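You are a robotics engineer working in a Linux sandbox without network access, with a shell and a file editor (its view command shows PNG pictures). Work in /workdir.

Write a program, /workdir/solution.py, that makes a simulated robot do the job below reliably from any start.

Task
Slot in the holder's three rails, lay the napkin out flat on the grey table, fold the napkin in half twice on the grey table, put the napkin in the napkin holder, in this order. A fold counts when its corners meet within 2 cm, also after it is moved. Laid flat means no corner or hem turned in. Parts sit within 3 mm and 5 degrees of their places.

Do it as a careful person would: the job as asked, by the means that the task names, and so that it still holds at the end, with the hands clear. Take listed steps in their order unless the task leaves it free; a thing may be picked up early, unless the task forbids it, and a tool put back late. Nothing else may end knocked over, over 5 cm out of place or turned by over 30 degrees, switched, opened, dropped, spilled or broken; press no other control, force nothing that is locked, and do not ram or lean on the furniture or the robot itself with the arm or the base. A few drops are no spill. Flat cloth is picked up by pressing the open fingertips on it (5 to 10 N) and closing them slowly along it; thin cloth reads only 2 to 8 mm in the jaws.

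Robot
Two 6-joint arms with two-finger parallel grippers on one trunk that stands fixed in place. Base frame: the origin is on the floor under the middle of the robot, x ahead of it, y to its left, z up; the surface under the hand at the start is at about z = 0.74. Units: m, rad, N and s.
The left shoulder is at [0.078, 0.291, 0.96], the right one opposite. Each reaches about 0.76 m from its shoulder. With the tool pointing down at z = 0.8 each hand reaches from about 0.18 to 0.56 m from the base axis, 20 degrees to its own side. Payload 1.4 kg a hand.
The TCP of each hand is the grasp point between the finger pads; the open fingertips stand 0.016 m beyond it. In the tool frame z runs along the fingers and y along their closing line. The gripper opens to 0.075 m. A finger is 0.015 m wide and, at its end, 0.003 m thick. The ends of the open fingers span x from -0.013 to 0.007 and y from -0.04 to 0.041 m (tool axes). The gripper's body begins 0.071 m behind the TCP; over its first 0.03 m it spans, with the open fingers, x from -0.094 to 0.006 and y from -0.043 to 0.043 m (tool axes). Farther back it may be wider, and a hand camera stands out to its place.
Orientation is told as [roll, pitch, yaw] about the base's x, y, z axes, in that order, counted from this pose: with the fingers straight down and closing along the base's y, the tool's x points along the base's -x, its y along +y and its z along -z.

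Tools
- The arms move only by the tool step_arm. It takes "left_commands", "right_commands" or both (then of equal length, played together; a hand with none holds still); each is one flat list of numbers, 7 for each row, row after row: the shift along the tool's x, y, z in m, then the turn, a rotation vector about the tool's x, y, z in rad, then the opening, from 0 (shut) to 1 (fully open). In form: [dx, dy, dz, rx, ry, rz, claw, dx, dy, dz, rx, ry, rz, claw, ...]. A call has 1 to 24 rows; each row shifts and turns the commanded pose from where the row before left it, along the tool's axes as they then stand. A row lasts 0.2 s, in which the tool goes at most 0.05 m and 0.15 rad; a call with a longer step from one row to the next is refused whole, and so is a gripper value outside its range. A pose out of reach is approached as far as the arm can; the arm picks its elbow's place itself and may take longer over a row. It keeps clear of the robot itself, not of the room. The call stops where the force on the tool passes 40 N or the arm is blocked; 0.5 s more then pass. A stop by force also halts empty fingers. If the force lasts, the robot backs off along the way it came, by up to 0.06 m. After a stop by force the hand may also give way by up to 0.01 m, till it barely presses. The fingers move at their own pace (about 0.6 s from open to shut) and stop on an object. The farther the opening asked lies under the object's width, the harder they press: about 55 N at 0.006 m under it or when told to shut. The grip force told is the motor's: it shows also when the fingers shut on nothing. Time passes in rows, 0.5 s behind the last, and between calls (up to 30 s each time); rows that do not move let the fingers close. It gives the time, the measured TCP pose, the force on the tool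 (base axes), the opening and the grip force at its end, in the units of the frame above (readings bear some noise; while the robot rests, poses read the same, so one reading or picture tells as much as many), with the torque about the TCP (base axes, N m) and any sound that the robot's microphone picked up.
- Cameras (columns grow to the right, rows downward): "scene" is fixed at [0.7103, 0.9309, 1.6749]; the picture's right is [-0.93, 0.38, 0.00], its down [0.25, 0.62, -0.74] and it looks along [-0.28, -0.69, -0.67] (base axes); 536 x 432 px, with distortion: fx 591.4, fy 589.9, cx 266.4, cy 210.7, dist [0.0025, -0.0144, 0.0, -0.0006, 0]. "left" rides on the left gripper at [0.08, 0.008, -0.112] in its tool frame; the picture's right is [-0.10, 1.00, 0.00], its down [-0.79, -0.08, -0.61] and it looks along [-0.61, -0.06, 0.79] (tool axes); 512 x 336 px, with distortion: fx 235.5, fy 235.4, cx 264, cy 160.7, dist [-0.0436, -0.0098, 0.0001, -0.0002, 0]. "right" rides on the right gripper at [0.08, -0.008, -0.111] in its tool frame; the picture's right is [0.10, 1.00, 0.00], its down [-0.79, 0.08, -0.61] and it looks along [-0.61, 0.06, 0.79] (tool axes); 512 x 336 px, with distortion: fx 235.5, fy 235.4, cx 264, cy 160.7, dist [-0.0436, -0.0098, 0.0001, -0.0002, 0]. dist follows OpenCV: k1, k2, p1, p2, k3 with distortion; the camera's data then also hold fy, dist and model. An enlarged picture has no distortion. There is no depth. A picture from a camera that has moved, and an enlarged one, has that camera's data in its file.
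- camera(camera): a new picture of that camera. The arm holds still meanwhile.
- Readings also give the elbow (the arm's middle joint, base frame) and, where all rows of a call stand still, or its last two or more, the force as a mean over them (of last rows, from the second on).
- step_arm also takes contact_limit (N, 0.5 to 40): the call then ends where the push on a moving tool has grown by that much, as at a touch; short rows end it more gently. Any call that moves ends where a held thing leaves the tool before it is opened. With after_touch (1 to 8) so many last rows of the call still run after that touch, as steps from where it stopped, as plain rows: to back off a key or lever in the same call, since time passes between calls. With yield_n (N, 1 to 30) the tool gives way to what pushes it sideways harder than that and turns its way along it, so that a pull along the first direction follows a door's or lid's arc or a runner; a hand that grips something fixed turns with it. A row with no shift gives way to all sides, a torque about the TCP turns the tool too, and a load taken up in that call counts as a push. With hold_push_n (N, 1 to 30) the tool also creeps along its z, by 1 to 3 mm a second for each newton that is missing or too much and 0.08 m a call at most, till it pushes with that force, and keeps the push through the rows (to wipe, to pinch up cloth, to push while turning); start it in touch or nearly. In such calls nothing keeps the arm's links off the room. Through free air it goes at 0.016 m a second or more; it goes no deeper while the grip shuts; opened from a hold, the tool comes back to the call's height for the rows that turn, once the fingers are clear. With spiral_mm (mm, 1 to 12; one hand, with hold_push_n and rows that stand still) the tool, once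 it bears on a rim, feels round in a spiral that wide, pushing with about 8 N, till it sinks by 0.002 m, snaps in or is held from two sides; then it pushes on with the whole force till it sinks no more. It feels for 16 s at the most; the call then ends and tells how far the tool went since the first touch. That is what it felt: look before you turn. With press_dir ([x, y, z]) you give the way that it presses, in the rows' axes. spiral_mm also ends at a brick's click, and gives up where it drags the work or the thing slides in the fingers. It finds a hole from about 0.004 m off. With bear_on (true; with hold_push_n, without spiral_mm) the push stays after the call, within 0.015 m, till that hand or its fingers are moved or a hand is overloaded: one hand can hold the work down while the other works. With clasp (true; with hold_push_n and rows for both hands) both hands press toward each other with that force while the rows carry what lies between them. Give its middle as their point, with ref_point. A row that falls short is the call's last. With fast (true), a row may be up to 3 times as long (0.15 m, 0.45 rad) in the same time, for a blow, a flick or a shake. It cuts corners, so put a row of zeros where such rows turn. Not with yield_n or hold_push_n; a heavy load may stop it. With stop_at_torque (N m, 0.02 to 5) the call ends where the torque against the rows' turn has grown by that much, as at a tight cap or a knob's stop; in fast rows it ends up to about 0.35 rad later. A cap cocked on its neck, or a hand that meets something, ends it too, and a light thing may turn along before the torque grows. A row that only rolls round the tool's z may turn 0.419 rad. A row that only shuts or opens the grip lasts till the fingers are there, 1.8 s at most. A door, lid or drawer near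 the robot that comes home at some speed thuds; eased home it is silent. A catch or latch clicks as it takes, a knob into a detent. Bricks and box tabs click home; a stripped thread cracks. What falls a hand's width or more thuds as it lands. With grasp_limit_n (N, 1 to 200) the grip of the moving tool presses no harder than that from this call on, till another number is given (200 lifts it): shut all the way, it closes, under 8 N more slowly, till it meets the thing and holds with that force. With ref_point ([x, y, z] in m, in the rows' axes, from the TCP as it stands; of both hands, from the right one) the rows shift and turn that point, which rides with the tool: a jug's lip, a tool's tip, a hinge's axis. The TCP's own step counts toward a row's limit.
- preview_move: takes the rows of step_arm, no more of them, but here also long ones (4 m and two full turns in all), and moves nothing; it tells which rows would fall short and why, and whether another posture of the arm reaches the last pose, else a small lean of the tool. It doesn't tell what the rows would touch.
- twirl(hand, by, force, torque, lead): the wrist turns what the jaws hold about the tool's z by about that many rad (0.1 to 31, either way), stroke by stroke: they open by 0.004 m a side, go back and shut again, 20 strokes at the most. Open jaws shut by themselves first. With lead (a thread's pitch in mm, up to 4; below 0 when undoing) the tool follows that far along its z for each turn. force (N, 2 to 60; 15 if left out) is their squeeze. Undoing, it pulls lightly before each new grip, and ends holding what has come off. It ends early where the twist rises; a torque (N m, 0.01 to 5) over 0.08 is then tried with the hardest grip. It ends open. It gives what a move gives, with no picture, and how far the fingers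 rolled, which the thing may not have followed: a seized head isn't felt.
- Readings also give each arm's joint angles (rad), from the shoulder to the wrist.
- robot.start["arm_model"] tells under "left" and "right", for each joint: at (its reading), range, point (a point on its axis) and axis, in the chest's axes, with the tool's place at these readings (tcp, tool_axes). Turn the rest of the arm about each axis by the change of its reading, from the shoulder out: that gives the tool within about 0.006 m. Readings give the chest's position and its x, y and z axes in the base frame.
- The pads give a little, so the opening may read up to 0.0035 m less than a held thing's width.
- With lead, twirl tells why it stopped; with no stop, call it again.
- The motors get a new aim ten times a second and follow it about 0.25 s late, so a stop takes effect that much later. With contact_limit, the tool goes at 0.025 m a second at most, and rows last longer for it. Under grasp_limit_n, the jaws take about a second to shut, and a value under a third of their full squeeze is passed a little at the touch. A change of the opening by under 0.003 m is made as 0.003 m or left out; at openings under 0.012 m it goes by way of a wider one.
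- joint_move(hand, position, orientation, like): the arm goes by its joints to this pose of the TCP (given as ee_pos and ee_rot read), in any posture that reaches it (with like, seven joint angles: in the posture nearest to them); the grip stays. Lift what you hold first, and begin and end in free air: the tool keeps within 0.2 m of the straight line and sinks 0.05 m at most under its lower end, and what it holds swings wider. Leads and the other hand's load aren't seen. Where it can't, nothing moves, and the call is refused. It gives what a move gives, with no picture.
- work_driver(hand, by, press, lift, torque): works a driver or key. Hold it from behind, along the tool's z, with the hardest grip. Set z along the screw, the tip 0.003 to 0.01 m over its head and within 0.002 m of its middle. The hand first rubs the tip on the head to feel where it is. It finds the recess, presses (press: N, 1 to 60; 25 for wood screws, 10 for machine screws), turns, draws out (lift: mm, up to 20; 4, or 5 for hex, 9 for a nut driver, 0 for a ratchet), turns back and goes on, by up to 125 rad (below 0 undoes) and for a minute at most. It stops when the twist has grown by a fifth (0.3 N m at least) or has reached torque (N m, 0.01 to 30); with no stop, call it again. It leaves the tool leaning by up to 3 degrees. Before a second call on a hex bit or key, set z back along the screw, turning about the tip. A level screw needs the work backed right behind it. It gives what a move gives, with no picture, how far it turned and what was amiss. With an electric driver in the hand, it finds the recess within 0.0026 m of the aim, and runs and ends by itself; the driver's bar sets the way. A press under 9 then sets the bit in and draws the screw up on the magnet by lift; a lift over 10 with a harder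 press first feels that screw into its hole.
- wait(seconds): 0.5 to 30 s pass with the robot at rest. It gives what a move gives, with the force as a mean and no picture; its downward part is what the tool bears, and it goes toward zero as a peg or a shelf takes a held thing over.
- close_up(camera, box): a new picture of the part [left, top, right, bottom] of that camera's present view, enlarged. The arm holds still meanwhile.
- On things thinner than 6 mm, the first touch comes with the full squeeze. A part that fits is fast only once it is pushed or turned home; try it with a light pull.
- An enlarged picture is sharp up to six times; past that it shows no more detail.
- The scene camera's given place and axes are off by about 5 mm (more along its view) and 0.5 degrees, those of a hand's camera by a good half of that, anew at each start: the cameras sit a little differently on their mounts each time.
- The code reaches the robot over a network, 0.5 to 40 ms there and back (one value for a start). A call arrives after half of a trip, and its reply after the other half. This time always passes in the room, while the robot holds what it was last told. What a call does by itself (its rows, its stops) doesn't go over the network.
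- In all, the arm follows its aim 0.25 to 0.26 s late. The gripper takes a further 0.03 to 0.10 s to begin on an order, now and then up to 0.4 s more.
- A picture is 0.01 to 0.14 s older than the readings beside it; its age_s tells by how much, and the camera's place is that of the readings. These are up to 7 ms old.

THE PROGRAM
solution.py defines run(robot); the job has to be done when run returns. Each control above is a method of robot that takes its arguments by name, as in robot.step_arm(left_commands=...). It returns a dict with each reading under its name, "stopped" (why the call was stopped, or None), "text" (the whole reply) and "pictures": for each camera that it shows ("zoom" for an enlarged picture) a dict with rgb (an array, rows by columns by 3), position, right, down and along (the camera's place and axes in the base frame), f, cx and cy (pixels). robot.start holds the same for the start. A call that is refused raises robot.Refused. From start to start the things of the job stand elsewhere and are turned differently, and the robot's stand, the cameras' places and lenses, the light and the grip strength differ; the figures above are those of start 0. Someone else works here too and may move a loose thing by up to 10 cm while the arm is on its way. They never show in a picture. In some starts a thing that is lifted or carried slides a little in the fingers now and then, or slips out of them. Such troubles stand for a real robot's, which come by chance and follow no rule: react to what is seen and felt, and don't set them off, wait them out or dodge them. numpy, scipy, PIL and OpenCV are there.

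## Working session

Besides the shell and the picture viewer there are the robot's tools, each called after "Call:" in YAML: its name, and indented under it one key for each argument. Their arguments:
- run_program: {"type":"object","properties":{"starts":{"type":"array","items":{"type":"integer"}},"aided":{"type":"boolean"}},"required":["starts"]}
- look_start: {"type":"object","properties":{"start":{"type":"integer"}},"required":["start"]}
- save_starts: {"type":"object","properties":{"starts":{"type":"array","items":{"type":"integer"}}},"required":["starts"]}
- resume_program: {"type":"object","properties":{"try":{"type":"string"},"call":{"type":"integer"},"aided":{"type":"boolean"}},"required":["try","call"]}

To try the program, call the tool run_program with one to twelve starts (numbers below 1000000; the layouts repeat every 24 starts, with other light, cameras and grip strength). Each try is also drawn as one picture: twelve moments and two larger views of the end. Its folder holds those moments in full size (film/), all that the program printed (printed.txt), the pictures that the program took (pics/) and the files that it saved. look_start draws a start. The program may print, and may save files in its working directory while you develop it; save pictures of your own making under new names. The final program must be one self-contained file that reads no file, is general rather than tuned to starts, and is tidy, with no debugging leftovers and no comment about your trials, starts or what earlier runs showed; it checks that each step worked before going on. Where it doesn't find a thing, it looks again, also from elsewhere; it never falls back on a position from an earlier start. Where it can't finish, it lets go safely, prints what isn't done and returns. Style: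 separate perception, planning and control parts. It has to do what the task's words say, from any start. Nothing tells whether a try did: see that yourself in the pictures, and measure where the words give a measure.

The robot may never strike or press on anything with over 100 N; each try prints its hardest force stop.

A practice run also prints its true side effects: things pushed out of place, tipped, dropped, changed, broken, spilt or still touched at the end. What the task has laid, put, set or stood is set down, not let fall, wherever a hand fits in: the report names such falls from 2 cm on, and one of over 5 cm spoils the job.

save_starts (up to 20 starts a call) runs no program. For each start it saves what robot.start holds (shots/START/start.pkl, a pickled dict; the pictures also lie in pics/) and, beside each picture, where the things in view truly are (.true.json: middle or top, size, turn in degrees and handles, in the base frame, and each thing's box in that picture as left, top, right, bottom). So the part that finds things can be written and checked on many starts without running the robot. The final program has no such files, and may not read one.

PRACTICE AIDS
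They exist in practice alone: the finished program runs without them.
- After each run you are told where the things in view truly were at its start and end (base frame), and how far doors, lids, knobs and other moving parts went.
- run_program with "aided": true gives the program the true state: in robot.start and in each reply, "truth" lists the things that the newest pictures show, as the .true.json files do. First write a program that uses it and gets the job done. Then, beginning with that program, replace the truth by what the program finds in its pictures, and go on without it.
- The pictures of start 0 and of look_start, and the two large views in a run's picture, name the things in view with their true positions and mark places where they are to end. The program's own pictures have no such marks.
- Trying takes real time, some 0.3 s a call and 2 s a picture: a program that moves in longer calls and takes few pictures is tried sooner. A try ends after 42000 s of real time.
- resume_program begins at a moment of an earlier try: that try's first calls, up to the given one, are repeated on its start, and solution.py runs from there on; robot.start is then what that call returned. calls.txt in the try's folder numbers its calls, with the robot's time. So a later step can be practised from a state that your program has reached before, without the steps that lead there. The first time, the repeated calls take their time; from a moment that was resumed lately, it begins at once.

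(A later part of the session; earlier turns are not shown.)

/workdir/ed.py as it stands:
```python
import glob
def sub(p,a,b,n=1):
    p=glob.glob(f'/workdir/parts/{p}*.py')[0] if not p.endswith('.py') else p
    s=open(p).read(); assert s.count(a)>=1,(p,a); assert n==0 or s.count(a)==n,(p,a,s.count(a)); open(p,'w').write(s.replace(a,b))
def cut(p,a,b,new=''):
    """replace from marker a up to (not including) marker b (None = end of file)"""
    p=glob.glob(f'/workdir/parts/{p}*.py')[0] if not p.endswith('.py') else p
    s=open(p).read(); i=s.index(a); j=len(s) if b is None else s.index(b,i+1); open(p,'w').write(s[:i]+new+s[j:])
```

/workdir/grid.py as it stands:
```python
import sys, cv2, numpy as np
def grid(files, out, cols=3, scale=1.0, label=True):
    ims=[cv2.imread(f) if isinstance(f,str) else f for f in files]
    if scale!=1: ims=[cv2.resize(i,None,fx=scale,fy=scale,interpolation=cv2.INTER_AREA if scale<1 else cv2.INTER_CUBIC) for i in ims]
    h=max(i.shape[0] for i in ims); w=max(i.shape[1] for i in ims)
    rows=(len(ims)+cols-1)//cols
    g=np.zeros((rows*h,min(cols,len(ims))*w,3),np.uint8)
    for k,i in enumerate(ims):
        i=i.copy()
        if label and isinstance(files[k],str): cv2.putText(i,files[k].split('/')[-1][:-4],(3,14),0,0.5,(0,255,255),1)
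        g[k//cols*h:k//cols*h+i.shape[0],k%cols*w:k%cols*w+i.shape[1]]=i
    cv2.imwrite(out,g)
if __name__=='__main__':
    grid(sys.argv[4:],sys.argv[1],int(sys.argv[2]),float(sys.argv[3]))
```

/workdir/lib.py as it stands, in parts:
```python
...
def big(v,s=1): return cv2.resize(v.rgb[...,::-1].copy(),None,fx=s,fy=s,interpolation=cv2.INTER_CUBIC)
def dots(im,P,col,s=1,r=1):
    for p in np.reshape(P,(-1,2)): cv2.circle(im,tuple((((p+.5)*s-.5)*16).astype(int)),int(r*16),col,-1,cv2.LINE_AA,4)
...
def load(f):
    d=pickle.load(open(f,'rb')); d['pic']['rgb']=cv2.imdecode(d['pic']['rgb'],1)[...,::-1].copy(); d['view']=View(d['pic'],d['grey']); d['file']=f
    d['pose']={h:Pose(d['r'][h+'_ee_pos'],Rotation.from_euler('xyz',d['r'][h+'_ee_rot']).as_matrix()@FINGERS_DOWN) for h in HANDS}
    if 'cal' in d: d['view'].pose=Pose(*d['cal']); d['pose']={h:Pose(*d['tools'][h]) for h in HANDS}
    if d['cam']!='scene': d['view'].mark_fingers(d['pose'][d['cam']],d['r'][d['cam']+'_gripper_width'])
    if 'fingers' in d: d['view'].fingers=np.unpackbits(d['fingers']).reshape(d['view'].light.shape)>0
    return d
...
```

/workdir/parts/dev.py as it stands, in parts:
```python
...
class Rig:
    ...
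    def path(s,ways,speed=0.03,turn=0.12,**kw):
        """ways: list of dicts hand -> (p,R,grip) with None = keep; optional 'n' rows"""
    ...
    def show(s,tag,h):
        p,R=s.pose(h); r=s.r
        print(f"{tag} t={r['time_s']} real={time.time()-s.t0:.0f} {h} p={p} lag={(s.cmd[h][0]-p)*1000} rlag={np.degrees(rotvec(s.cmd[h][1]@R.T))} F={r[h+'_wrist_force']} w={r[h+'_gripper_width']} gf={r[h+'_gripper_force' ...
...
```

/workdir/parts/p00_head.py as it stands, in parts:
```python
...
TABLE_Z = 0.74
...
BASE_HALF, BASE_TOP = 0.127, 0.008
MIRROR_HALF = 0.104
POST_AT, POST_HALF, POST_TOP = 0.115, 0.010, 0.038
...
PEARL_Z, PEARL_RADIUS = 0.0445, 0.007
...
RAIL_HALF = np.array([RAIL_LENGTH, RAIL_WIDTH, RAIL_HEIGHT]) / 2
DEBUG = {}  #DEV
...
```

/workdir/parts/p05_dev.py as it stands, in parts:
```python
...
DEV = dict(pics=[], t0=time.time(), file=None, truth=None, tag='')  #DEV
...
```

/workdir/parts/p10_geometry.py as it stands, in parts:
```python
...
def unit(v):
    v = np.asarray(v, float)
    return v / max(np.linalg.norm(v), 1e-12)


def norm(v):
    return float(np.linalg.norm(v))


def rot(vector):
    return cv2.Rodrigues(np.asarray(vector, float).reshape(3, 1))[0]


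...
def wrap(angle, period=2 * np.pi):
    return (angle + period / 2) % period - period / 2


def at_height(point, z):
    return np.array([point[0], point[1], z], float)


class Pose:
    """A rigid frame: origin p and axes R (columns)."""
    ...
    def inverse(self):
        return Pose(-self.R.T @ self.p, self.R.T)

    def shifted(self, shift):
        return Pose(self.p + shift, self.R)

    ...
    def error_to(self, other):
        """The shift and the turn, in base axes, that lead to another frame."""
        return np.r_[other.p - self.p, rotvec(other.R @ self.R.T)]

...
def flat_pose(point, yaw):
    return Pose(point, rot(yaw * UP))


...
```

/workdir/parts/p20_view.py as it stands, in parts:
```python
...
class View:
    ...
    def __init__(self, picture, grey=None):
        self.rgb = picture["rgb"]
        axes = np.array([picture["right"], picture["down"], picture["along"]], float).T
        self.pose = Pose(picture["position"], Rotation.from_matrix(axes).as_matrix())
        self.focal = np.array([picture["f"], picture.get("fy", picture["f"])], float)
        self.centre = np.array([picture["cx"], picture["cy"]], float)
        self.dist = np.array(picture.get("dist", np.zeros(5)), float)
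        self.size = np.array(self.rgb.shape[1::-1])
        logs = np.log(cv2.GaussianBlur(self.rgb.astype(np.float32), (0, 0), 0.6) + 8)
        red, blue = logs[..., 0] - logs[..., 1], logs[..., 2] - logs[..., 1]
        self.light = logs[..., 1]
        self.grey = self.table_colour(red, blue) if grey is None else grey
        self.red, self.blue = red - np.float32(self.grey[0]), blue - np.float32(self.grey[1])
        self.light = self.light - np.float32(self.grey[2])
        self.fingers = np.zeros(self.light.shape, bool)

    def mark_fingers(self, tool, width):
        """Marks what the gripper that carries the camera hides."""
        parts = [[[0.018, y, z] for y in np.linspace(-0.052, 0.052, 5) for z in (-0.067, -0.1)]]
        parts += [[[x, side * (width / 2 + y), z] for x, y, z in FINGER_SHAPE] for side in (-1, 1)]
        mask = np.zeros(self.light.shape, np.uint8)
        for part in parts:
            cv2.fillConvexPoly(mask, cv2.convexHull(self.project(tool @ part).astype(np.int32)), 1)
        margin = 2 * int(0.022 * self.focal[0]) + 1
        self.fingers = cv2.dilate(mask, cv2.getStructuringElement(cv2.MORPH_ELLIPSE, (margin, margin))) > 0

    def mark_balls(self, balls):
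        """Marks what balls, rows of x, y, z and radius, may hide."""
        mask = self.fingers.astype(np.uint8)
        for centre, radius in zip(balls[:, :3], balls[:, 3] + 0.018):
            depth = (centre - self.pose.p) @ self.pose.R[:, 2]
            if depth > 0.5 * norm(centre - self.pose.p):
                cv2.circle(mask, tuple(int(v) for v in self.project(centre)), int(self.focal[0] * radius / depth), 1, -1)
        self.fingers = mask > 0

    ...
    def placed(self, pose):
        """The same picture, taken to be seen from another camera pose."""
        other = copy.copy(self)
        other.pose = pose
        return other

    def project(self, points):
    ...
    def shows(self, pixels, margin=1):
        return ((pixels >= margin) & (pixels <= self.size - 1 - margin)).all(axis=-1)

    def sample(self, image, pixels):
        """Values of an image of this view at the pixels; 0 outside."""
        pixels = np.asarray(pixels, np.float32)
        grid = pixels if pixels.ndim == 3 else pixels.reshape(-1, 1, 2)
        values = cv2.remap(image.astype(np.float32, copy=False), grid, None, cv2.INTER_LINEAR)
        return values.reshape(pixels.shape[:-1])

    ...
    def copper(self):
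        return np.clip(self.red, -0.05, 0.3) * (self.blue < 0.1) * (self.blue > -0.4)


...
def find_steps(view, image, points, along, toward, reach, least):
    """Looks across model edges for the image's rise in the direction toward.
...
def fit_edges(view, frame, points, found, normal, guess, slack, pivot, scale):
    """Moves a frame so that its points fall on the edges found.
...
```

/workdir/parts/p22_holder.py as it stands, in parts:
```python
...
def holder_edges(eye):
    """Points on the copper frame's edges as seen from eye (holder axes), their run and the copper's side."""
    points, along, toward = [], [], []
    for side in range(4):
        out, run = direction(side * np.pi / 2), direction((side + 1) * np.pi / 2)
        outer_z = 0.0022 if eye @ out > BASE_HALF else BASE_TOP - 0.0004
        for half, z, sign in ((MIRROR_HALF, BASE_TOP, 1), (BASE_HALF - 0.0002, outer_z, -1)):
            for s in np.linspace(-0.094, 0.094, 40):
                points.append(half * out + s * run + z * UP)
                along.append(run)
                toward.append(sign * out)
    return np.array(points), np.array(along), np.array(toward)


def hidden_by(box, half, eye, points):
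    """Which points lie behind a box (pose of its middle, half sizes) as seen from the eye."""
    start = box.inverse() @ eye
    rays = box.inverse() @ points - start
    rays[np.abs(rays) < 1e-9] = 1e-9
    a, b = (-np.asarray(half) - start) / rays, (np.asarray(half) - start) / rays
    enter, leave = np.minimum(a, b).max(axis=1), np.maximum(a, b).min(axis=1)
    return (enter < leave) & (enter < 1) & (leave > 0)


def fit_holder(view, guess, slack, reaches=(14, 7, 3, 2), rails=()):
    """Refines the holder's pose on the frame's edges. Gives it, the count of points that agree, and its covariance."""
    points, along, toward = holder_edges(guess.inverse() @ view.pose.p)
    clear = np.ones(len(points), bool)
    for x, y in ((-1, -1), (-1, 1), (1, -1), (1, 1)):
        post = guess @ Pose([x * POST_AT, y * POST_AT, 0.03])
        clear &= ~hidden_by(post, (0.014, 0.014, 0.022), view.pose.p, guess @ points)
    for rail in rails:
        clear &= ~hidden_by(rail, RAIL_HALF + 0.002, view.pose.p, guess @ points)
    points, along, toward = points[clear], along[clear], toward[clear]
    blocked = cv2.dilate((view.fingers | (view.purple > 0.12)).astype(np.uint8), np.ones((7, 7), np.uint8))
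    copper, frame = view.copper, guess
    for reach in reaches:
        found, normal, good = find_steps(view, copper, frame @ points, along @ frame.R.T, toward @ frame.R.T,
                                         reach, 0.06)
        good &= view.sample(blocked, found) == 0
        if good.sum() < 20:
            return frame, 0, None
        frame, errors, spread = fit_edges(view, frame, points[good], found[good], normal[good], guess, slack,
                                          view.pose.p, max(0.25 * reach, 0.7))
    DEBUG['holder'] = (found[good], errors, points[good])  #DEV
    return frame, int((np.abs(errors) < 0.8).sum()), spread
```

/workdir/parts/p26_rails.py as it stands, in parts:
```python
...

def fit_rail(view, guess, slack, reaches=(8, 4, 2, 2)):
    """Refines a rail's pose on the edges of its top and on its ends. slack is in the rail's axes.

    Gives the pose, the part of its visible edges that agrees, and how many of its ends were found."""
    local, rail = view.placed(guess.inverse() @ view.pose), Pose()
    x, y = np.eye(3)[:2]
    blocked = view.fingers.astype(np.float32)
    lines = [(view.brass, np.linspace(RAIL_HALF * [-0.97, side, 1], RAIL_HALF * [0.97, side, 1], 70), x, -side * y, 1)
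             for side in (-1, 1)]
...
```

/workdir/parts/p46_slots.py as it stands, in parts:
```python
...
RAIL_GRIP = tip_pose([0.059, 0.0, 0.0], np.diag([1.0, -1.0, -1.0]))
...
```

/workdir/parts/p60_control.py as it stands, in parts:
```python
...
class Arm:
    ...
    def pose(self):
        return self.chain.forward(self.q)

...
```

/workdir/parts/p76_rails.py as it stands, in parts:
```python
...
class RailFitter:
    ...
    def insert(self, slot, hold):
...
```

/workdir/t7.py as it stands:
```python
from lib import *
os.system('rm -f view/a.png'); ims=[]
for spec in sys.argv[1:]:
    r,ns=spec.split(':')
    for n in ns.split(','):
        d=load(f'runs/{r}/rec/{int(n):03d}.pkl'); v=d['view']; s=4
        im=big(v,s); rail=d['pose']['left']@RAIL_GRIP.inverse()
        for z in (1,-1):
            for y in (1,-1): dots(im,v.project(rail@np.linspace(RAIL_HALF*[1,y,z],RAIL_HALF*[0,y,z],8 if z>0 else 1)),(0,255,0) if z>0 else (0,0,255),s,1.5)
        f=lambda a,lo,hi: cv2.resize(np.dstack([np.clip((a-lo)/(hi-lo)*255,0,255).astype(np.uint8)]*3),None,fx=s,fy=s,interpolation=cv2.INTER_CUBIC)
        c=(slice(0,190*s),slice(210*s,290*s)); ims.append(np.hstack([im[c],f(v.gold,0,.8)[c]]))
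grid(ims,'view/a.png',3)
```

View /workdir/view/a.png

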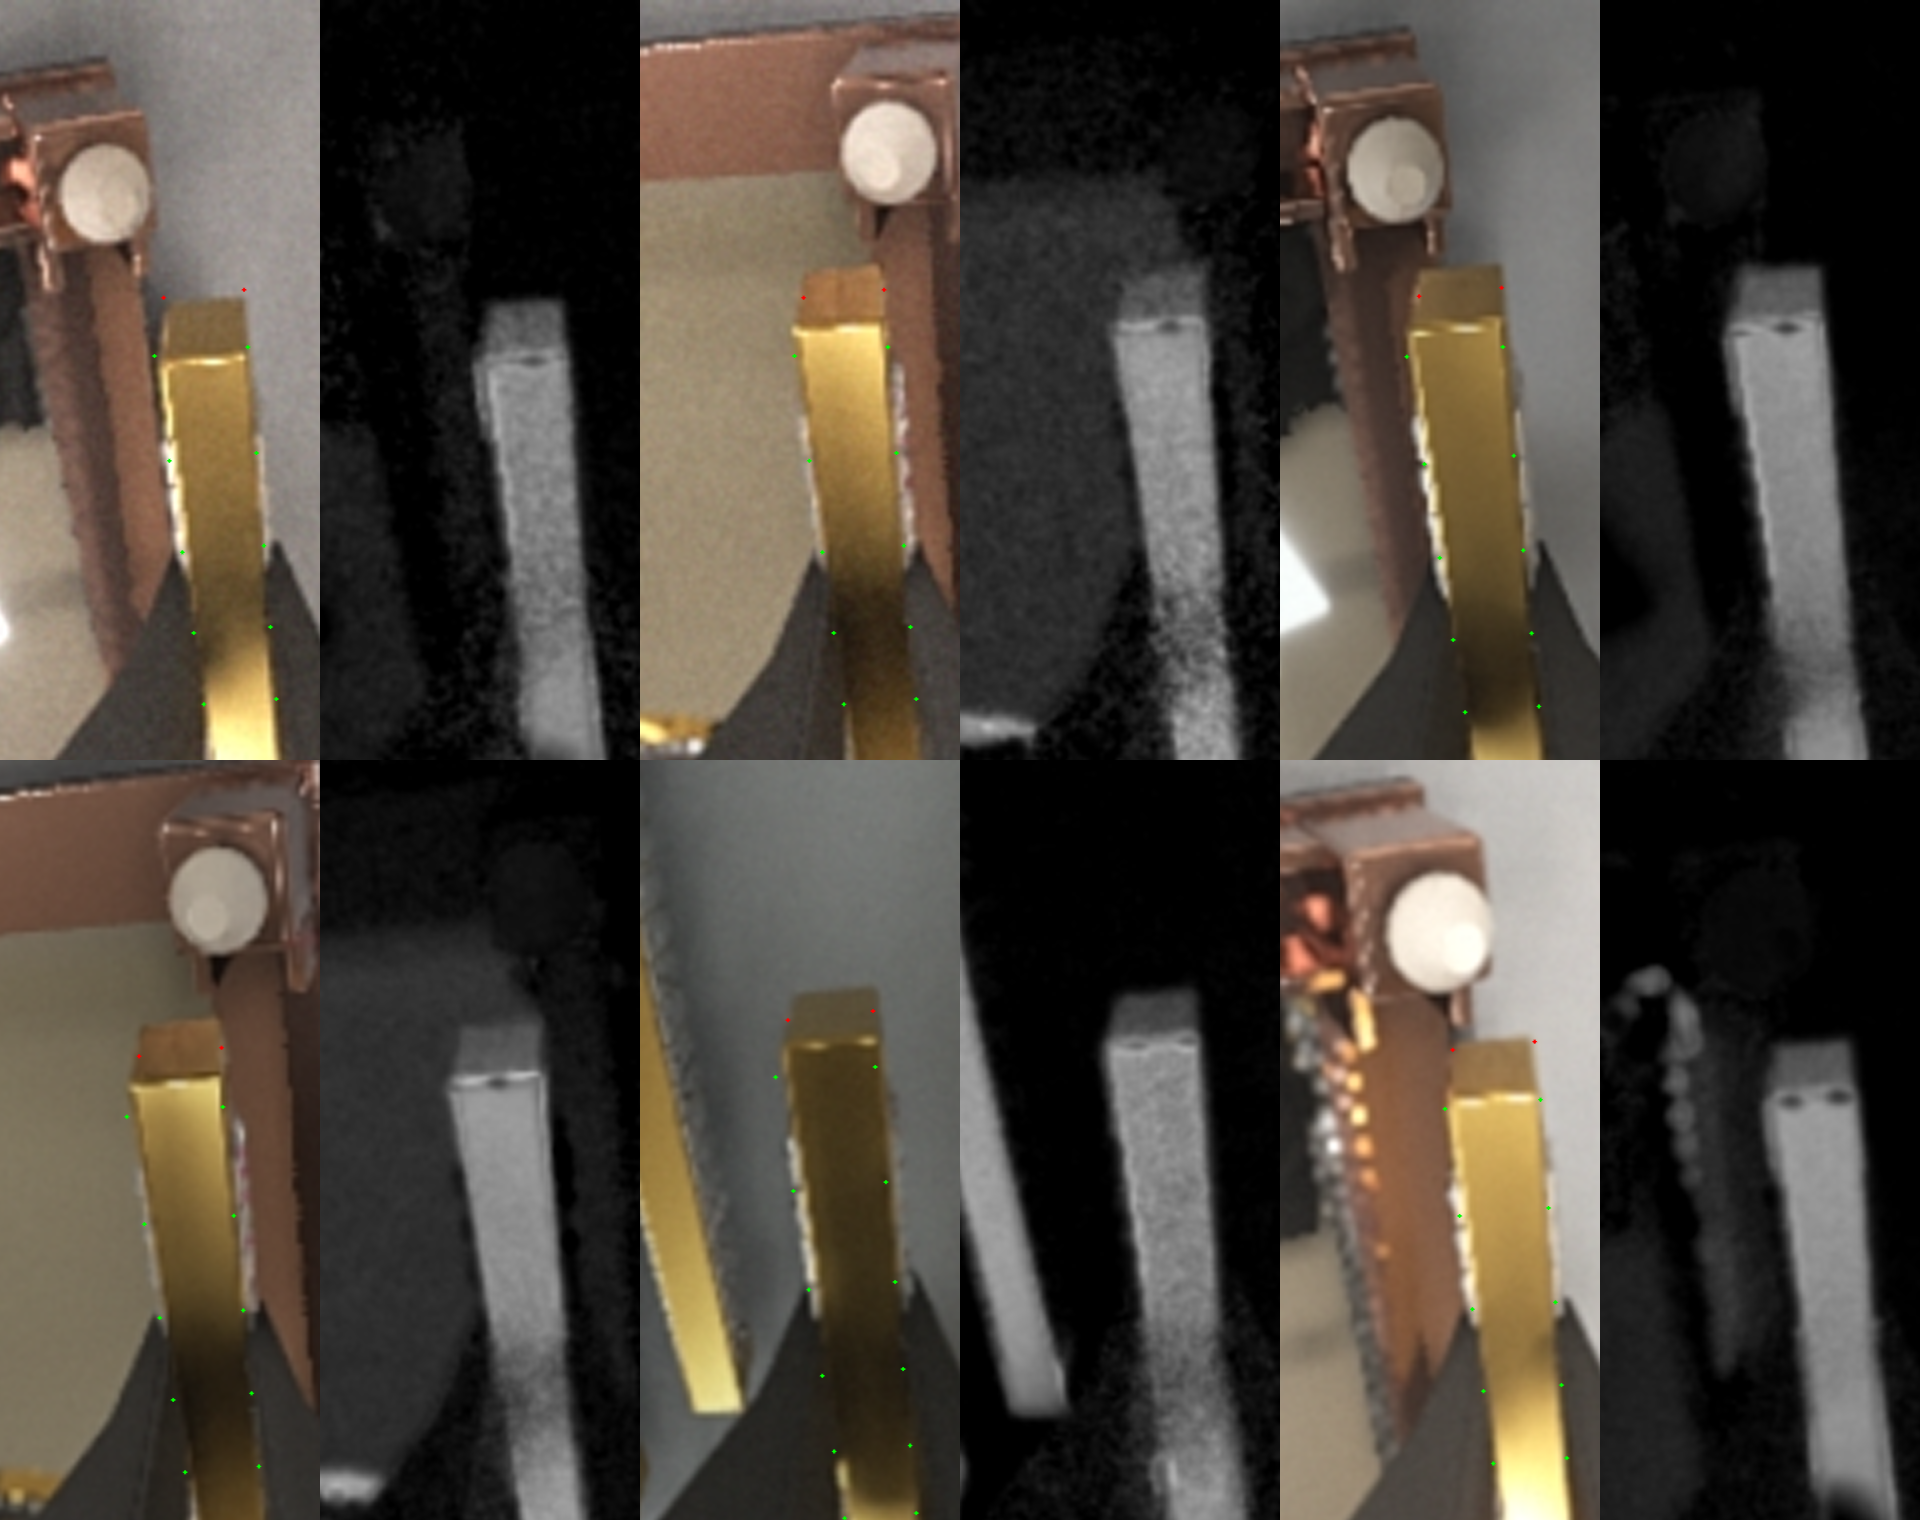

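```bash
cd /workdir && python3 - <<'E'
from ed import *
cut('p26','def fit_rail',None,'''def find_rail_ends(view, rail, reach):
    """How far the rail lies along its length from this pose, by those of its ends that show. None if neither does."""
    shifts = np.arange(-reach, reach, 0.0003)
    eye, found = (rail.inverse() @ view.pose.p)[0], []
    for end in (-1, 1):
        rise, shown = np.zeros(len(shifts)), np.ones(len(shifts), bool)
        for level in ((1, -1) if end * eye > RAIL_HALF[0] + 0.012 else (1,)):
            edge = np.linspace(RAIL_HALF * [end, -0.5, level], RAIL_HALF * [end, 0.5, level], 5) + shifts[:, None, None] * [1, 0, 0]
            pixels = view.project(rail @ edge)
            inward = view.project(rail @ (edge - [end * 1e-3, 0, 0])) - pixels
            inward /= np.linalg.norm(inward, axis=-1, keepdims=True)
            rise += np.max([sum(sign * view.sample(image, pixels + sign * step * inward).mean(axis=1)
                                for sign in (1, -1) for step in (1.0, 2.0, 3.0)) / 3
                            for image in (view.gold, 0.4 * view.brass)], axis=0)
            shown &= (view.shows(pixels, 4) & (view.sample(view.fingers, pixels) == 0)).all(axis=1)
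        best = (rise * shown).argmax()
        if rise[best] > 0.14 and 2 < best < len(shifts) - 3 and shown[best - 3:best + 4].all():
            found.append((rise[best], shifts[best]))
    if len(found) == 2 and abs(found[0][1] - found[1][1]) < 0.008:
        return (found[0][1] + found[1][1]) / 2
    return max(found)[1] if found else None


def fit_rail(view, guess, slack, reaches=(8, 4, 2)):
    """Refines a rail's pose on the edges of its top and on its ends. slack is in the rail's axes. None if it isn't there."""
    local, rail = view.placed(guess.inverse() @ view.pose), Pose()
    model = np.vstack([np.linspace(RAIL_HALF * [-0.97, 0.95 * side, 1], RAIL_HALF * [0.97, 0.95 * side, 1], 70) for side in (-1, 1)])
    toward = -np.sign(model) * [0, 1, 0]
    for reach in reaches:
        steps = [find_steps(local, image, rail @ model, rail.R[:, 0], toward @ rail.R.T, reach, 0.1) for image in (view.gold, view.brass)]
        found, normal = np.where(steps[0][2][:, None], steps[0][0], steps[1][0]), steps[0][1]
        pixels = local.project(rail @ model)
        shown = local.shows(pixels, 4) & (view.sample(view.fingers, pixels) == 0)
        good = shown & (steps[0][2] | steps[1][2])
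        if good.sum() < 10:
            return None
        start = Pose([rail.p[0], 0.0, 0.0])
        rail, errors, _ = fit_edges(local, rail, model[good], found[good], normal[good], start, np.r_[1e-5, slack[1:]],
                                    start @ model[shown].mean(axis=0), max(0.25 * reach, 0.7))
        shift = find_rail_ends(local, rail, 2 * slack[0])
        if shift is None:
            return None
        rail = rail.shifted(shift * rail.R[:, 0])
    DEBUG['rail'] = (found[good], errors, (np.abs(errors) < 1.2).sum() / shown.sum())  #DEV
    return guess @ rail if (np.abs(errors) < 1.2).sum() > 0.6 * shown.sum() else None
''')
sub('p22','''def hidden_by(''','''def pearl_edges(eye):
    """Points round the pearls' outlines as seen from eye (holder axes), their run and the pearl's side."""
    points, along, toward = [], [], []
    for x, y in ((-1, -1), (-1, 1), (1, -1), (1, 1)):
        centre = np.array([x * POST_AT, y * POST_AT, PEARL_Z])
        sight = unit(centre - eye)
        for angle in np.linspace(0, 2 * np.pi, round(3 / norm(centre - eye)), endpoint=False):
            out = rot(angle * sight) @ unit(np.cross(sight, [1.0, 0.3, 0.0]))
            points.append(centre + PEARL_RADIUS * out)
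            along.append(np.cross(sight, out))
            toward.append(-out)
    return np.array(points), np.array(along), np.array(toward)


def hidden_by(''')
cut('p22','def fit_holder',None,'''def fit_holder(view, guess, slack, reaches=(14, 7, 3, 2), rails=()):
    """Refines the holder's pose on the frame's edges and the pearls.

    Gives it, the count of points that agree, and its covariance."""
    eye = guess.inverse() @ view.pose.p
    posts = [(guess @ Pose([x * POST_AT, y * POST_AT, 0.03]), (0.014, 0.014, 0.022)) for x in (-1, 1) for y in (-1, 1)]
    boxes, features = [(rail, RAIL_HALF + 0.002) for rail in rails], []
    for image, edges, screens in ((view.copper, holder_edges(eye), boxes + posts), (0.4 * view.light, pearl_edges(eye), boxes)):
        clear = np.ones(len(edges[0]), bool)
        for box, half in screens:
            clear &= ~hidden_by(box, half, view.pose.p, guess @ edges[0])
        features.append((image, *(part[clear] for part in edges)))
    blocked = cv2.dilate((view.fingers | (view.purple > 0.12)).astype(np.uint8), np.ones((7, 7), np.uint8))
    model, frame = np.vstack([feature[1] for feature in features]), guess
    for reach in reaches:
        steps = [find_steps(view, image, frame @ points, along @ frame.R.T, toward @ frame.R.T, reach, 0.06)
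                 for image, points, along, toward in features]
        found, normal, good = (np.concatenate(part) for part in zip(*steps))
        good &= view.sample(blocked, found) == 0
        if good.sum() < 20:
            return frame, 0, None
        frame, errors, spread = fit_edges(view, frame, model[good], found[good], normal[good], guess, slack,
                                          view.pose.p, max(0.25 * reach, 0.7))
    DEBUG['holder'] = (found[good], errors, model[good])  #DEV
    return frame, int((np.abs(errors) < 0.8).sum()), spread
''')
open('t8.py','w').write('''from lib import *
os.system('rm -f view/a.png'); ims=[]
for run in sorted(glob.glob('runs/'+sys.argv[1])):
  ck=pickle.load(open(run+'/ck_cal.pkl','rb')); H0=flat_pose(at_height(ck['state'],TABLE_Z),ck['state'][2])
  for f in sorted(glob.glob(run+'/rec/*.pkl')):
    d=pickle.load(open(f,'rb'))
    if d['tag'] not in sys.argv[2].split(',') or d['cam']!='left': continue
    d=load(f); v=d['view']; im=big(v,2)
    rail=fit_rail(v,d['pose']['left']@RAIL_GRIP.inverse(),np.array([.012,.002,.0015,.005,.01,.006]))
    if rail is None: print(f,'no rail'); continue
    fo,er,ag=DEBUG['rail']; dots(im,fo,(255,0,0),2,1); hold=rail.inverse()@d['pose']['left']
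    T=[t for t in d['truth'] if 'rail' in t['name']]; H=[t for t in d['truth'] if t['name']=='napkin holder' and 'centre' in t][0]; H=flat_pose(at_height(H['centre'],TABLE_Z),np.radians(H['yaw']+90))
    seen,agree,sp=fit_holder(v,H0,np.r_[[.008]*3,[.015]*3],rails=[rail]); fo,er,mo=DEBUG['holder']; dots(im,fo[abs(er)<.8],(0,255,0),2,1); dots(im,fo[abs(er)>=.8],(0,0,255),2,1)
    mine=seen.inverse()@rail; t=min(T,key=lambda t:norm(H.inverse()@t['centre']-mine.p)); tr=H.inverse()@t['centre']
    foot=min((mine@(RAIL_HALF*[a,b,-1]))[2] for a in (1,-1) for b in (1,-1))+TABLE_Z-t['foot_top_z'][0]
    pe=er[(mo[:,2]>.02)&(abs(er)<2)]
    print(f[9:],'hold',((hold.p-RAIL_GRIP.p)*1000).round(1),f'{ag:.2f} agree {agree} pearl {pe.mean():.2f}','err',((mine.p-tr)*1000).round(1),'foot %.1f'%(foot*1000),'yaw %.1f'%wrap(np.degrees(mine.yaw)-t['yaw'],180),'noview',(((H0.inverse()@rail).p-tr)*1000).round(1),'rot',np.degrees(H0.error_to(seen)[3:]).round(1)); ims.append(im)
grid(ims[:int(sys.argv[3]):2],'view/a.png',2)
''')
E
python3 t8.py '022_*' over 12
```

```text
start24/rec/018.pkl hold [0.9 0.2 0.4] 0.88 agree 89 pearl 0.39 err [-0.2  1.4  5.3] foot 5.8 yaw 0.0 noview [ 0.7 -1.8  2. ] rot [-0.6  0.7  0. ]
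start24/rec/019.pkl hold [0.6 0.1 0.2] 0.69 agree 91 pearl 0.32 err [-0.1  0.5  2.4] foot 1.0 yaw -0.1 noview [ 0.1 -1.3  3.1] rot [-0.1 -0.   0.1]
start24/rec/035.pkl hold [-3.3  0.2  0.2] 1.00 agree 168 pearl 0.57 err [-1.  -0.3  3.1] foot 2.0 yaw 0.5 noview [0.8 1.  1. ] rot [-0.  -0.  -0.1]
start24/rec/036.pkl hold [-3.6  0.2  0.1] 1.00 agree 166 pearl 0.45 err [-1.  -0.1  2.6] foot 2.6 yaw -0.2 noview [0.7 1.5 0.2] rot [-0.2 -0.1  0.2]
runs/022_start30/rec/018.pkl no rail
start30/rec/019.pkl hold [-3.9  0.5  0.1] 0.76 agree 88 pearl 0.06 err [ 0.3 -2.1 -5.2] foot -5.4 yaw -0.4 noview [ 1.9 -5.  -2.3] rot [ 0.6 -0.3  0.8]
start30/rec/035.pkl hold [-3.9  0.7  0.2] 1.00 agree 152 pearl 0.47 err [-0.9  0.5  5.3] foot 4.2 yaw -0.6 noview [ 1.8 -0.8  1.3] rot [-0.  -0.   0.3]
start30/rec/036.pkl hold [-3.9  0.7  0.3] 1.00 agree 143 pearl 0.40 err [-0.5  0.4  2.7] foot 1.9 yaw 0.3 noview [ 1.3 -0.7  0.5] rot [ 0.2 -0.   0.2]
start30/rec/054.pkl hold [0.3 0.5 0.3] 0.96 agree 97 pearl 0.36 err [ 0.2  0.9 -1.2] foot -2.6 yaw -0.3 noview [-3.3 -0.8  3.5] rot [-0.  -0.6 -0.2]
start30/rec/055.pkl hold [0.3 0.5 0.4] 0.88 agree 101 pearl 0.36 err [-0.7  3.1 -5.5] foot -6.1 yaw -0.3 noview [-2.4 -1.1  2.9] rot [-0.3 -0.8 -0.5]
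runs/022_start45/rec/018.pkl no rail
start45/rec/019.pkl hold [-0.9 -0.1 -0. ] 0.69 agree 80 pearl 0.16 err [-0.7  1.3  4.3] foot 3.9 yaw -0.1 noview [-2.4  4.   4.3] rot [1.  0.1 0.4]
start45/rec/035.pkl hold [-7.5  0.3  0.4] 0.91 agree 162 pearl 0.29 err [-0.5  0.3  2.3] foot 2.3 yaw -0.6 noview [-4.6  0.1 -0.6] rot [-0.1 -0.2 -0.1]
start45/rec/036.pkl hold [-7.2  0.2  0.5] 0.95 agree 152 pearl 0.52 err [-0.3  0.2  0.2] foot 0.6 yaw 0.4 noview [-5.  -0.4 -1.2] rot [ 0.1 -0.2 -0.3]
start45/rec/054.pkl hold [-7.2 -0.4  0.1] 0.80 agree 104 pearl -0.21 err [ 2.9 -0.4 -2.6] foot -2.3 yaw 0.4 noview [1.8 4.1 4.5] rot [-0.1  0.1  0.1]
start45/rec/055.pkl hold [-8.1 -0.4  0. ] 0.91 agree 121 pearl 0.63 err [-1.8 -0.1  0.2] foot 0.4 yaw 0.0 noview [-0.5 -0.9  3.4] rot [ 0.6  0.6 -0. ]
```

View /workdir/view/a.png

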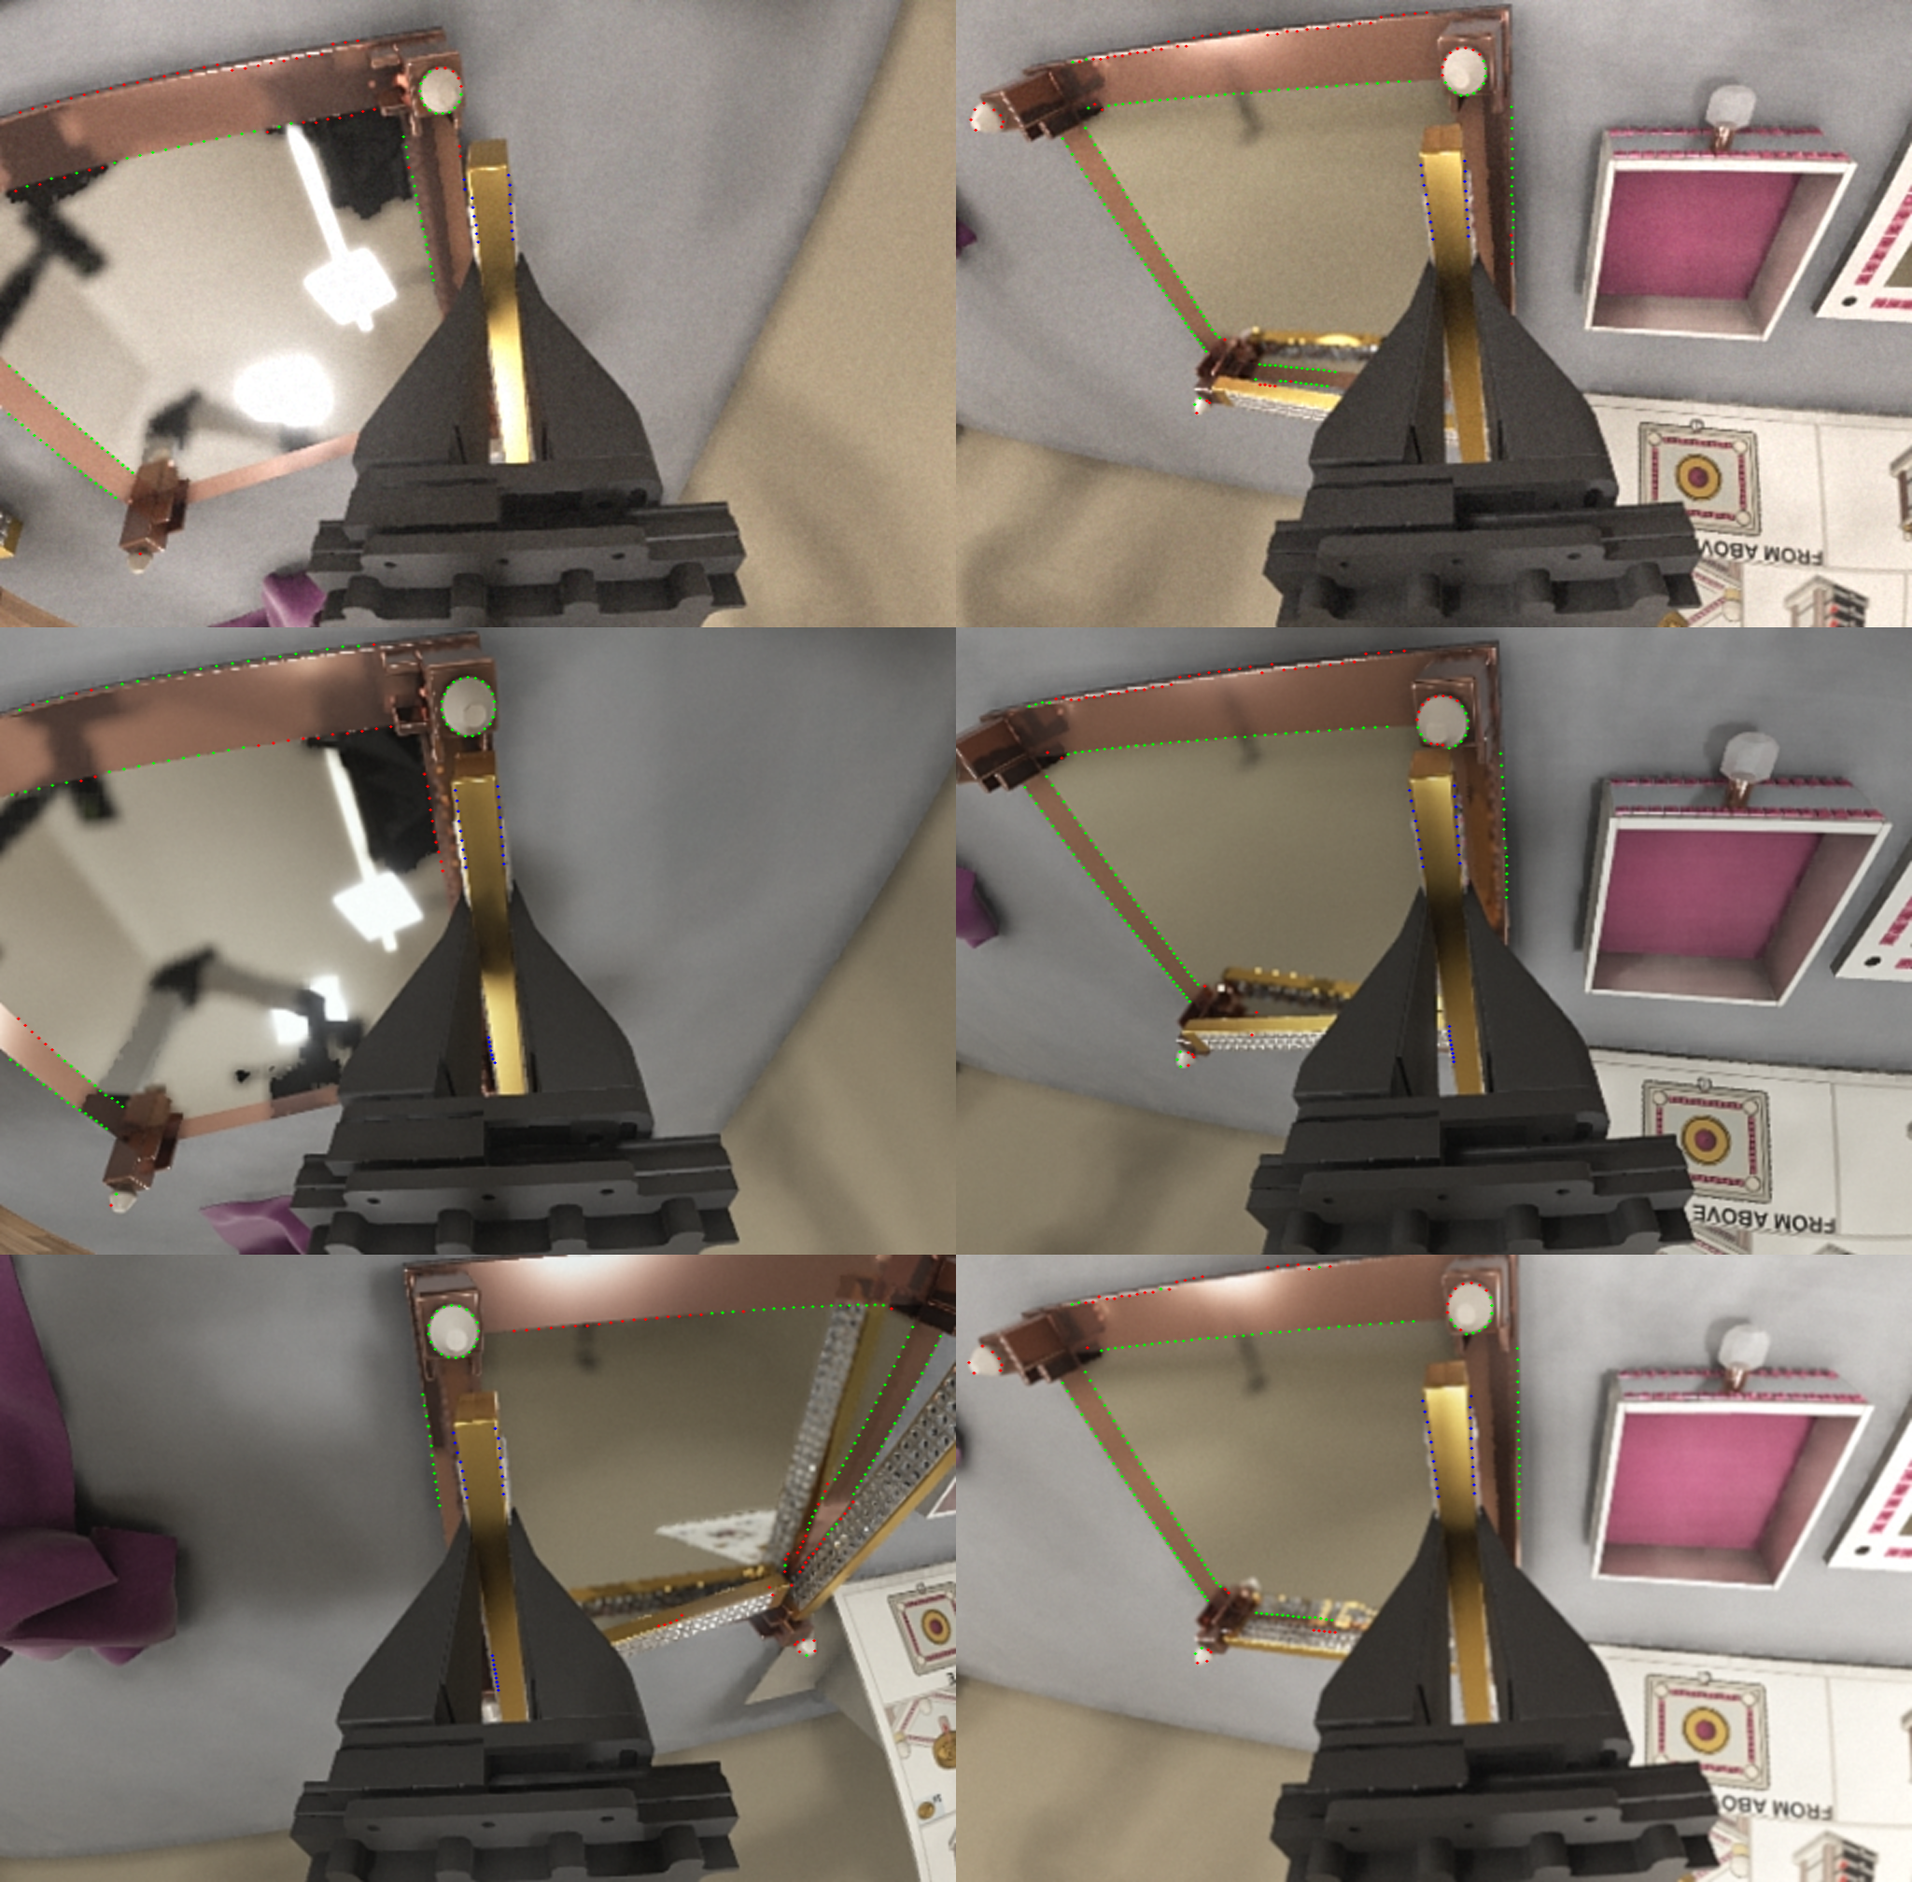

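```bash
cd /workdir && python3 - <<'E'
from ed import *
sub('p22','''        for half, z, sign in ((MIRROR_HALF, BASE_TOP, 1), (BASE_HALF - 0.0002, outer_z, -1)):
''','''        grazing = eye[2] < 0.22 and 0 < eye @ out - BASE_HALF < 0.5 * eye[2]
        for half, z, sign in ((MIRROR_HALF, BASE_TOP, 1), (BASE_HALF - 0.0002, outer_z, -1))[:1 if grazing else 2]:
''')
sub('p20','''        return np.clip(self.red, -0.05, 0.3) * (self.blue < 0.1) * (self.blue > -0.4)''','''        return np.clip(self.red, -0.05, 0.3) * (self.blue < 0.1) * (self.blue > -0.4) * np.minimum(np.exp(self.light + 0.7), 1)''')
sub('p22','''        sight = unit(centre - eye)
        for angle in np.linspace(0, 2 * np.pi, round(3 / norm(centre - eye)), endpoint=False):''','''        sight = unit(centre - eye)
        count = round(3 / norm(centre - eye)) if sight[2] < -0.8 else 0
        for angle in np.linspace(0, 2 * np.pi, count, endpoint=False):''')
sub('p22','''    return np.array(points), np.array(along), np.array(toward)


def hidden_by''','''    return tuple(np.reshape(part, (-1, 3)) for part in (points, along, toward))


def hidden_by''')
sub('p22','''        features.append((image, *(part[clear] for part in edges)))''','''        if clear.any():
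            features.append((image, *(part[clear] for part in edges)))''')
sub('p22','''    model, frame = np.vstack''','''    if not features:
        return guess, 0, None
    model, frame = np.vstack''')
sub('p22','PEARL_RADIUS * out','(PEARL_RADIUS - 0.0002) * out')
sub('p26','''        good = shown & (steps[0][2] | steps[1][2])''','''        shown &= ~view.between_fingers(pixels)
        good = shown & (steps[0][2] | steps[1][2])''')
sub('p20','''        self.fingers = np.zeros(self.light.shape, bool)
''','''        self.fingers = np.zeros(self.light.shape, bool)
        self.jaws = None
''')
sub('p20','''        margin = 2 * int(0.022''','''        self.jaws = cv2.convexHull(self.project(tool @ np.vstack(parts)).astype(np.int32)) if width < 0.02 else None
        margin = 2 * int(0.022''')
sub('p20','''    def mark_balls(''','''    def between_fingers(self, pixels):
        """Which pixels lie in the narrow gap between fingers that are nearly shut."""
        return np.array([self.jaws is not None and cv2.pointPolygonTest(self.jaws, pixel.tolist(), False) > 0 for pixel in pixels])

    def mark_balls(''')
E
python3 - <<'E'
import sys; sys.path.insert(0,'/workdir')
from ed import *
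# simpler: a nearly shut gripper hides all between its fingers
sub('p26','''        shown &= ~view.between_fingers(pixels)
''','')
sub('p20','''        self.jaws = None
''','')
cut('p20','        self.jaws = cv2.convexHull','        margin = 2 * int(0.022')
cut('p20','    def between_fingers','    def mark_balls')
sub('p20','''        mask = np.zeros(self.light.shape, np.uint8)
        for part in parts:''','''        parts = [parts[0], parts[1] + parts[2]] if width < 0.02 else parts
        mask = np.zeros(self.light.shape, np.uint8)
        for part in parts:''')
sub('/workdir/t8.py','[[.008]*3,[.015]*3]','[.008,.008,.0025,[.012]*3]')
sub('/workdir/t8.py',"d=load(f); v=d['view'];","d=load(f); v=d['view']; v.mark_fingers(d['pose']['left'],.011);")
E
python3 t8.py '022_*' over 12
```

```text
start24/rec/018.pkl hold [0.9 0.2 0.4] 0.88 agree 98 pearl 0.13 err [0.6 1.2 3.4] foot 3.9 yaw 0.1 noview [ 0.7 -1.8  2. ] rot [-0.5  0.2  0. ]
start24/rec/019.pkl hold [0.6 0.1 0.2] 0.69 agree 87 pearl 0.24 err [-0.4  1.4  3.2] foot 2.5 yaw -0.2 noview [ 0.1 -1.3  3.1] rot [-0.5  0.1  0.2]
start24/rec/035.pkl hold [-3.3  0.2  0.2] 1.00 agree 146 pearl 0.45 err [-1.  -0.3  2.4] foot 1.1 yaw 0.6 noview [0.8 1.  1. ] rot [ 0.1  0.  -0.2]
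start24/rec/036.pkl hold [-3.6  0.2  0.1] 1.00 agree 146 pearl 0.19 err [-1.1 -0.1  1.6] foot 1.3 yaw -0.1 noview [0.7 1.5 0.2] rot [0.  0.1 0.1]
start30/rec/018.pkl hold [-3.6  0.6  0. ] 0.83 agree 101 pearl 0.23 err [ 2.5 -0.   0.9] foot 0.9 yaw 0.6 noview [ 3.5 -5.8 -1.7] rot [0.2 0.5 0. ]
start30/rec/019.pkl hold [-3.9  0.6  0.1] 1.00 agree 74 pearl 0.43 err [ 1.  -0.4 -2. ] foot -0.9 yaw 0.2 noview [ 2.  -5.  -2.3] rot [-0.1 -0.   0.2]
start30/rec/035.pkl hold [-3.9  0.7  0.3] 1.00 agree 126 pearl 0.48 err [-0.3  0.1  2.5] foot 1.3 yaw -0.6 noview [ 1.8 -0.8  1.3] rot [0.5 0.  0.3]
start30/rec/036.pkl hold [-3.9  0.7  0.2] 1.00 agree 122 pearl 0.48 err [-0.1 -0.4  0.9] foot 0.1 yaw 0.2 noview [ 1.3 -0.8  0.5] rot [ 0.5 -0.   0.2]
start30/rec/054.pkl hold [0.3 0.4 0.2] 0.94 agree 84 pearl 0.50 err [-1.1  0.1  1.2] foot -0.1 yaw -0.8 noview [-3.3 -1.1  3.6] rot [ 0.4 -0.7  0.2]
start30/rec/055.pkl hold [0.3 0.3 0.3] 1.00 agree 88 pearl -0.20 err [-4.7 -0.3  0.7] foot -0.6 yaw -1.3 noview [-2.3 -1.4  3.1] rot [ 0.5 -0.2  0.4]
runs/022_start45/rec/018.pkl no rail
start45/rec/019.pkl hold [-0.9 -0.1 -0. ] 0.69 agree 78 pearl -0.08 err [-0.9  2.6  5.3] foot 6.1 yaw 0.0 noview [-2.4  4.   4.3] rot [0.3 0.2 0.2]
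start45/rec/035.pkl hold [-7.5  0.3  0.4] 0.91 agree 134 pearl -0.07 err [-0.7  0.6  1.7] foot 1.4 yaw -0.4 noview [-4.6  0.1 -0.6] rot [ 0.1 -0.1 -0.2]
start45/rec/036.pkl hold [-7.2  0.2  0.5] 0.95 agree 133 pearl 0.63 err [-0.3  1.2 -0.3] foot 0.1 yaw 0.5 noview [-5.  -0.4 -1.2] rot [ 0.4 -0.2 -0.3]
start45/rec/054.pkl hold [-7.2 -0.4  0.1] 0.80 agree 67 pearl nan err [ 1.4 -1.   1.1] foot 1.7 yaw 0.6 noview [1.8 4.1 4.5] rot [ 0.5 -0.2  0.2]
start45/rec/055.pkl hold [-8.1 -0.4  0. ] 0.91 agree 94 pearl 0.29 err [-2.8 -1.8  3. ] foot 3.6 yaw 0.2 noview [-0.5 -0.9  3.4] rot [ 1.1  0.3 -0.1]/workdir/t8.py:17: RuntimeWarning: Mean of empty slice.
  print(f[9:],'hold',((hold.p-RAIL_GRIP.p)*1000).round(1),f'{ag:.2f} agree {agree} pearl {pe.mean():.2f}','err',((mine.p-tr)*1000).round(1),'foot %.1f'%(foot*1000),'yaw %.1f'%wrap(np.degrees(mine.yaw)-t['yaw'],180),'noview',(((H0.inverse()@rail).p-tr)*1000).round(1),'rot',np.degrees(H0.error_to(seen)[3:]).round(1)); ims.append(im)
numpy/_core/_methods.py:144: RuntimeWarning: invalid value encountered in scalar divide
  ret = ret.dtype.type(ret / rcount)
```

```bash
cd /workdir && python3 - <<'E'
from lib import *
ims=[]
for r,n in (('30',55),('45',18),('45',19),('45',55)):
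    run=f'runs/022_start{r}'; ck=pickle.load(open(run+'/ck_cal.pkl','rb')); H0=flat_pose(at_height(ck['state'],TABLE_Z),ck['state'][2])
    d=load(f'{run}/rec/{n:03d}.pkl'); v=d['view']; v.mark_fingers(d['pose']['left'],.011); im=big(v,2)
    g=d['pose']['left']@RAIL_GRIP.inverse()
    rail=fit_rail(v,g,np.array([.012,.002,.0015,.005,.01,.006])); fo,er,ag=DEBUG['rail']; dots(im,fo,(255,0,0),2,1); print(er.round(1),ag)
    seen,agree,sp=fit_holder(v,H0,np.r_[.008,.008,.0025,[.012]*3],rails=[g]); fo,er,mo=DEBUG['holder']; dots(im,fo[abs(er)<.8],(0,255,0),2,1); dots(im,fo[abs(er)>=.8],(0,0,255),2,1)
    ims.append(im[:560])
grid(ims,'view/a.png',2)
E
```

```text
[-0.3 -0.4  0.  -0.3 -0.1  0.1  0.  -1.2 -0.5 -0.4 -0.4 -0.4 -0.1  0.8  1.2  1.2] 1.0
[-0.2 -0.5 -0.4 -0.2 -0.2  0.3  0.3  0.2 -1.2 -1.1 -1.4 -1.3 -1.2 -1.2  1.5  1.5] 0.5625
[-0.1 -0.3 -0.2 -0.  -0.1  0.5  0.4  0.2 -1.4 -1.4 -1.4 -1.4 -1.3  0.4  1.1  1.2] 0.6875
[ 0.1 -0.1 -0.2  0.1  0.3 -0.2  0.1  0.3 -0.8 -0.6 -1.2 -1.2 -1.4 -1.1 -1.1 -0.8 -0.7 -0.6  0.2  0.6  0.8  0.6] 0.9090909090909091
```

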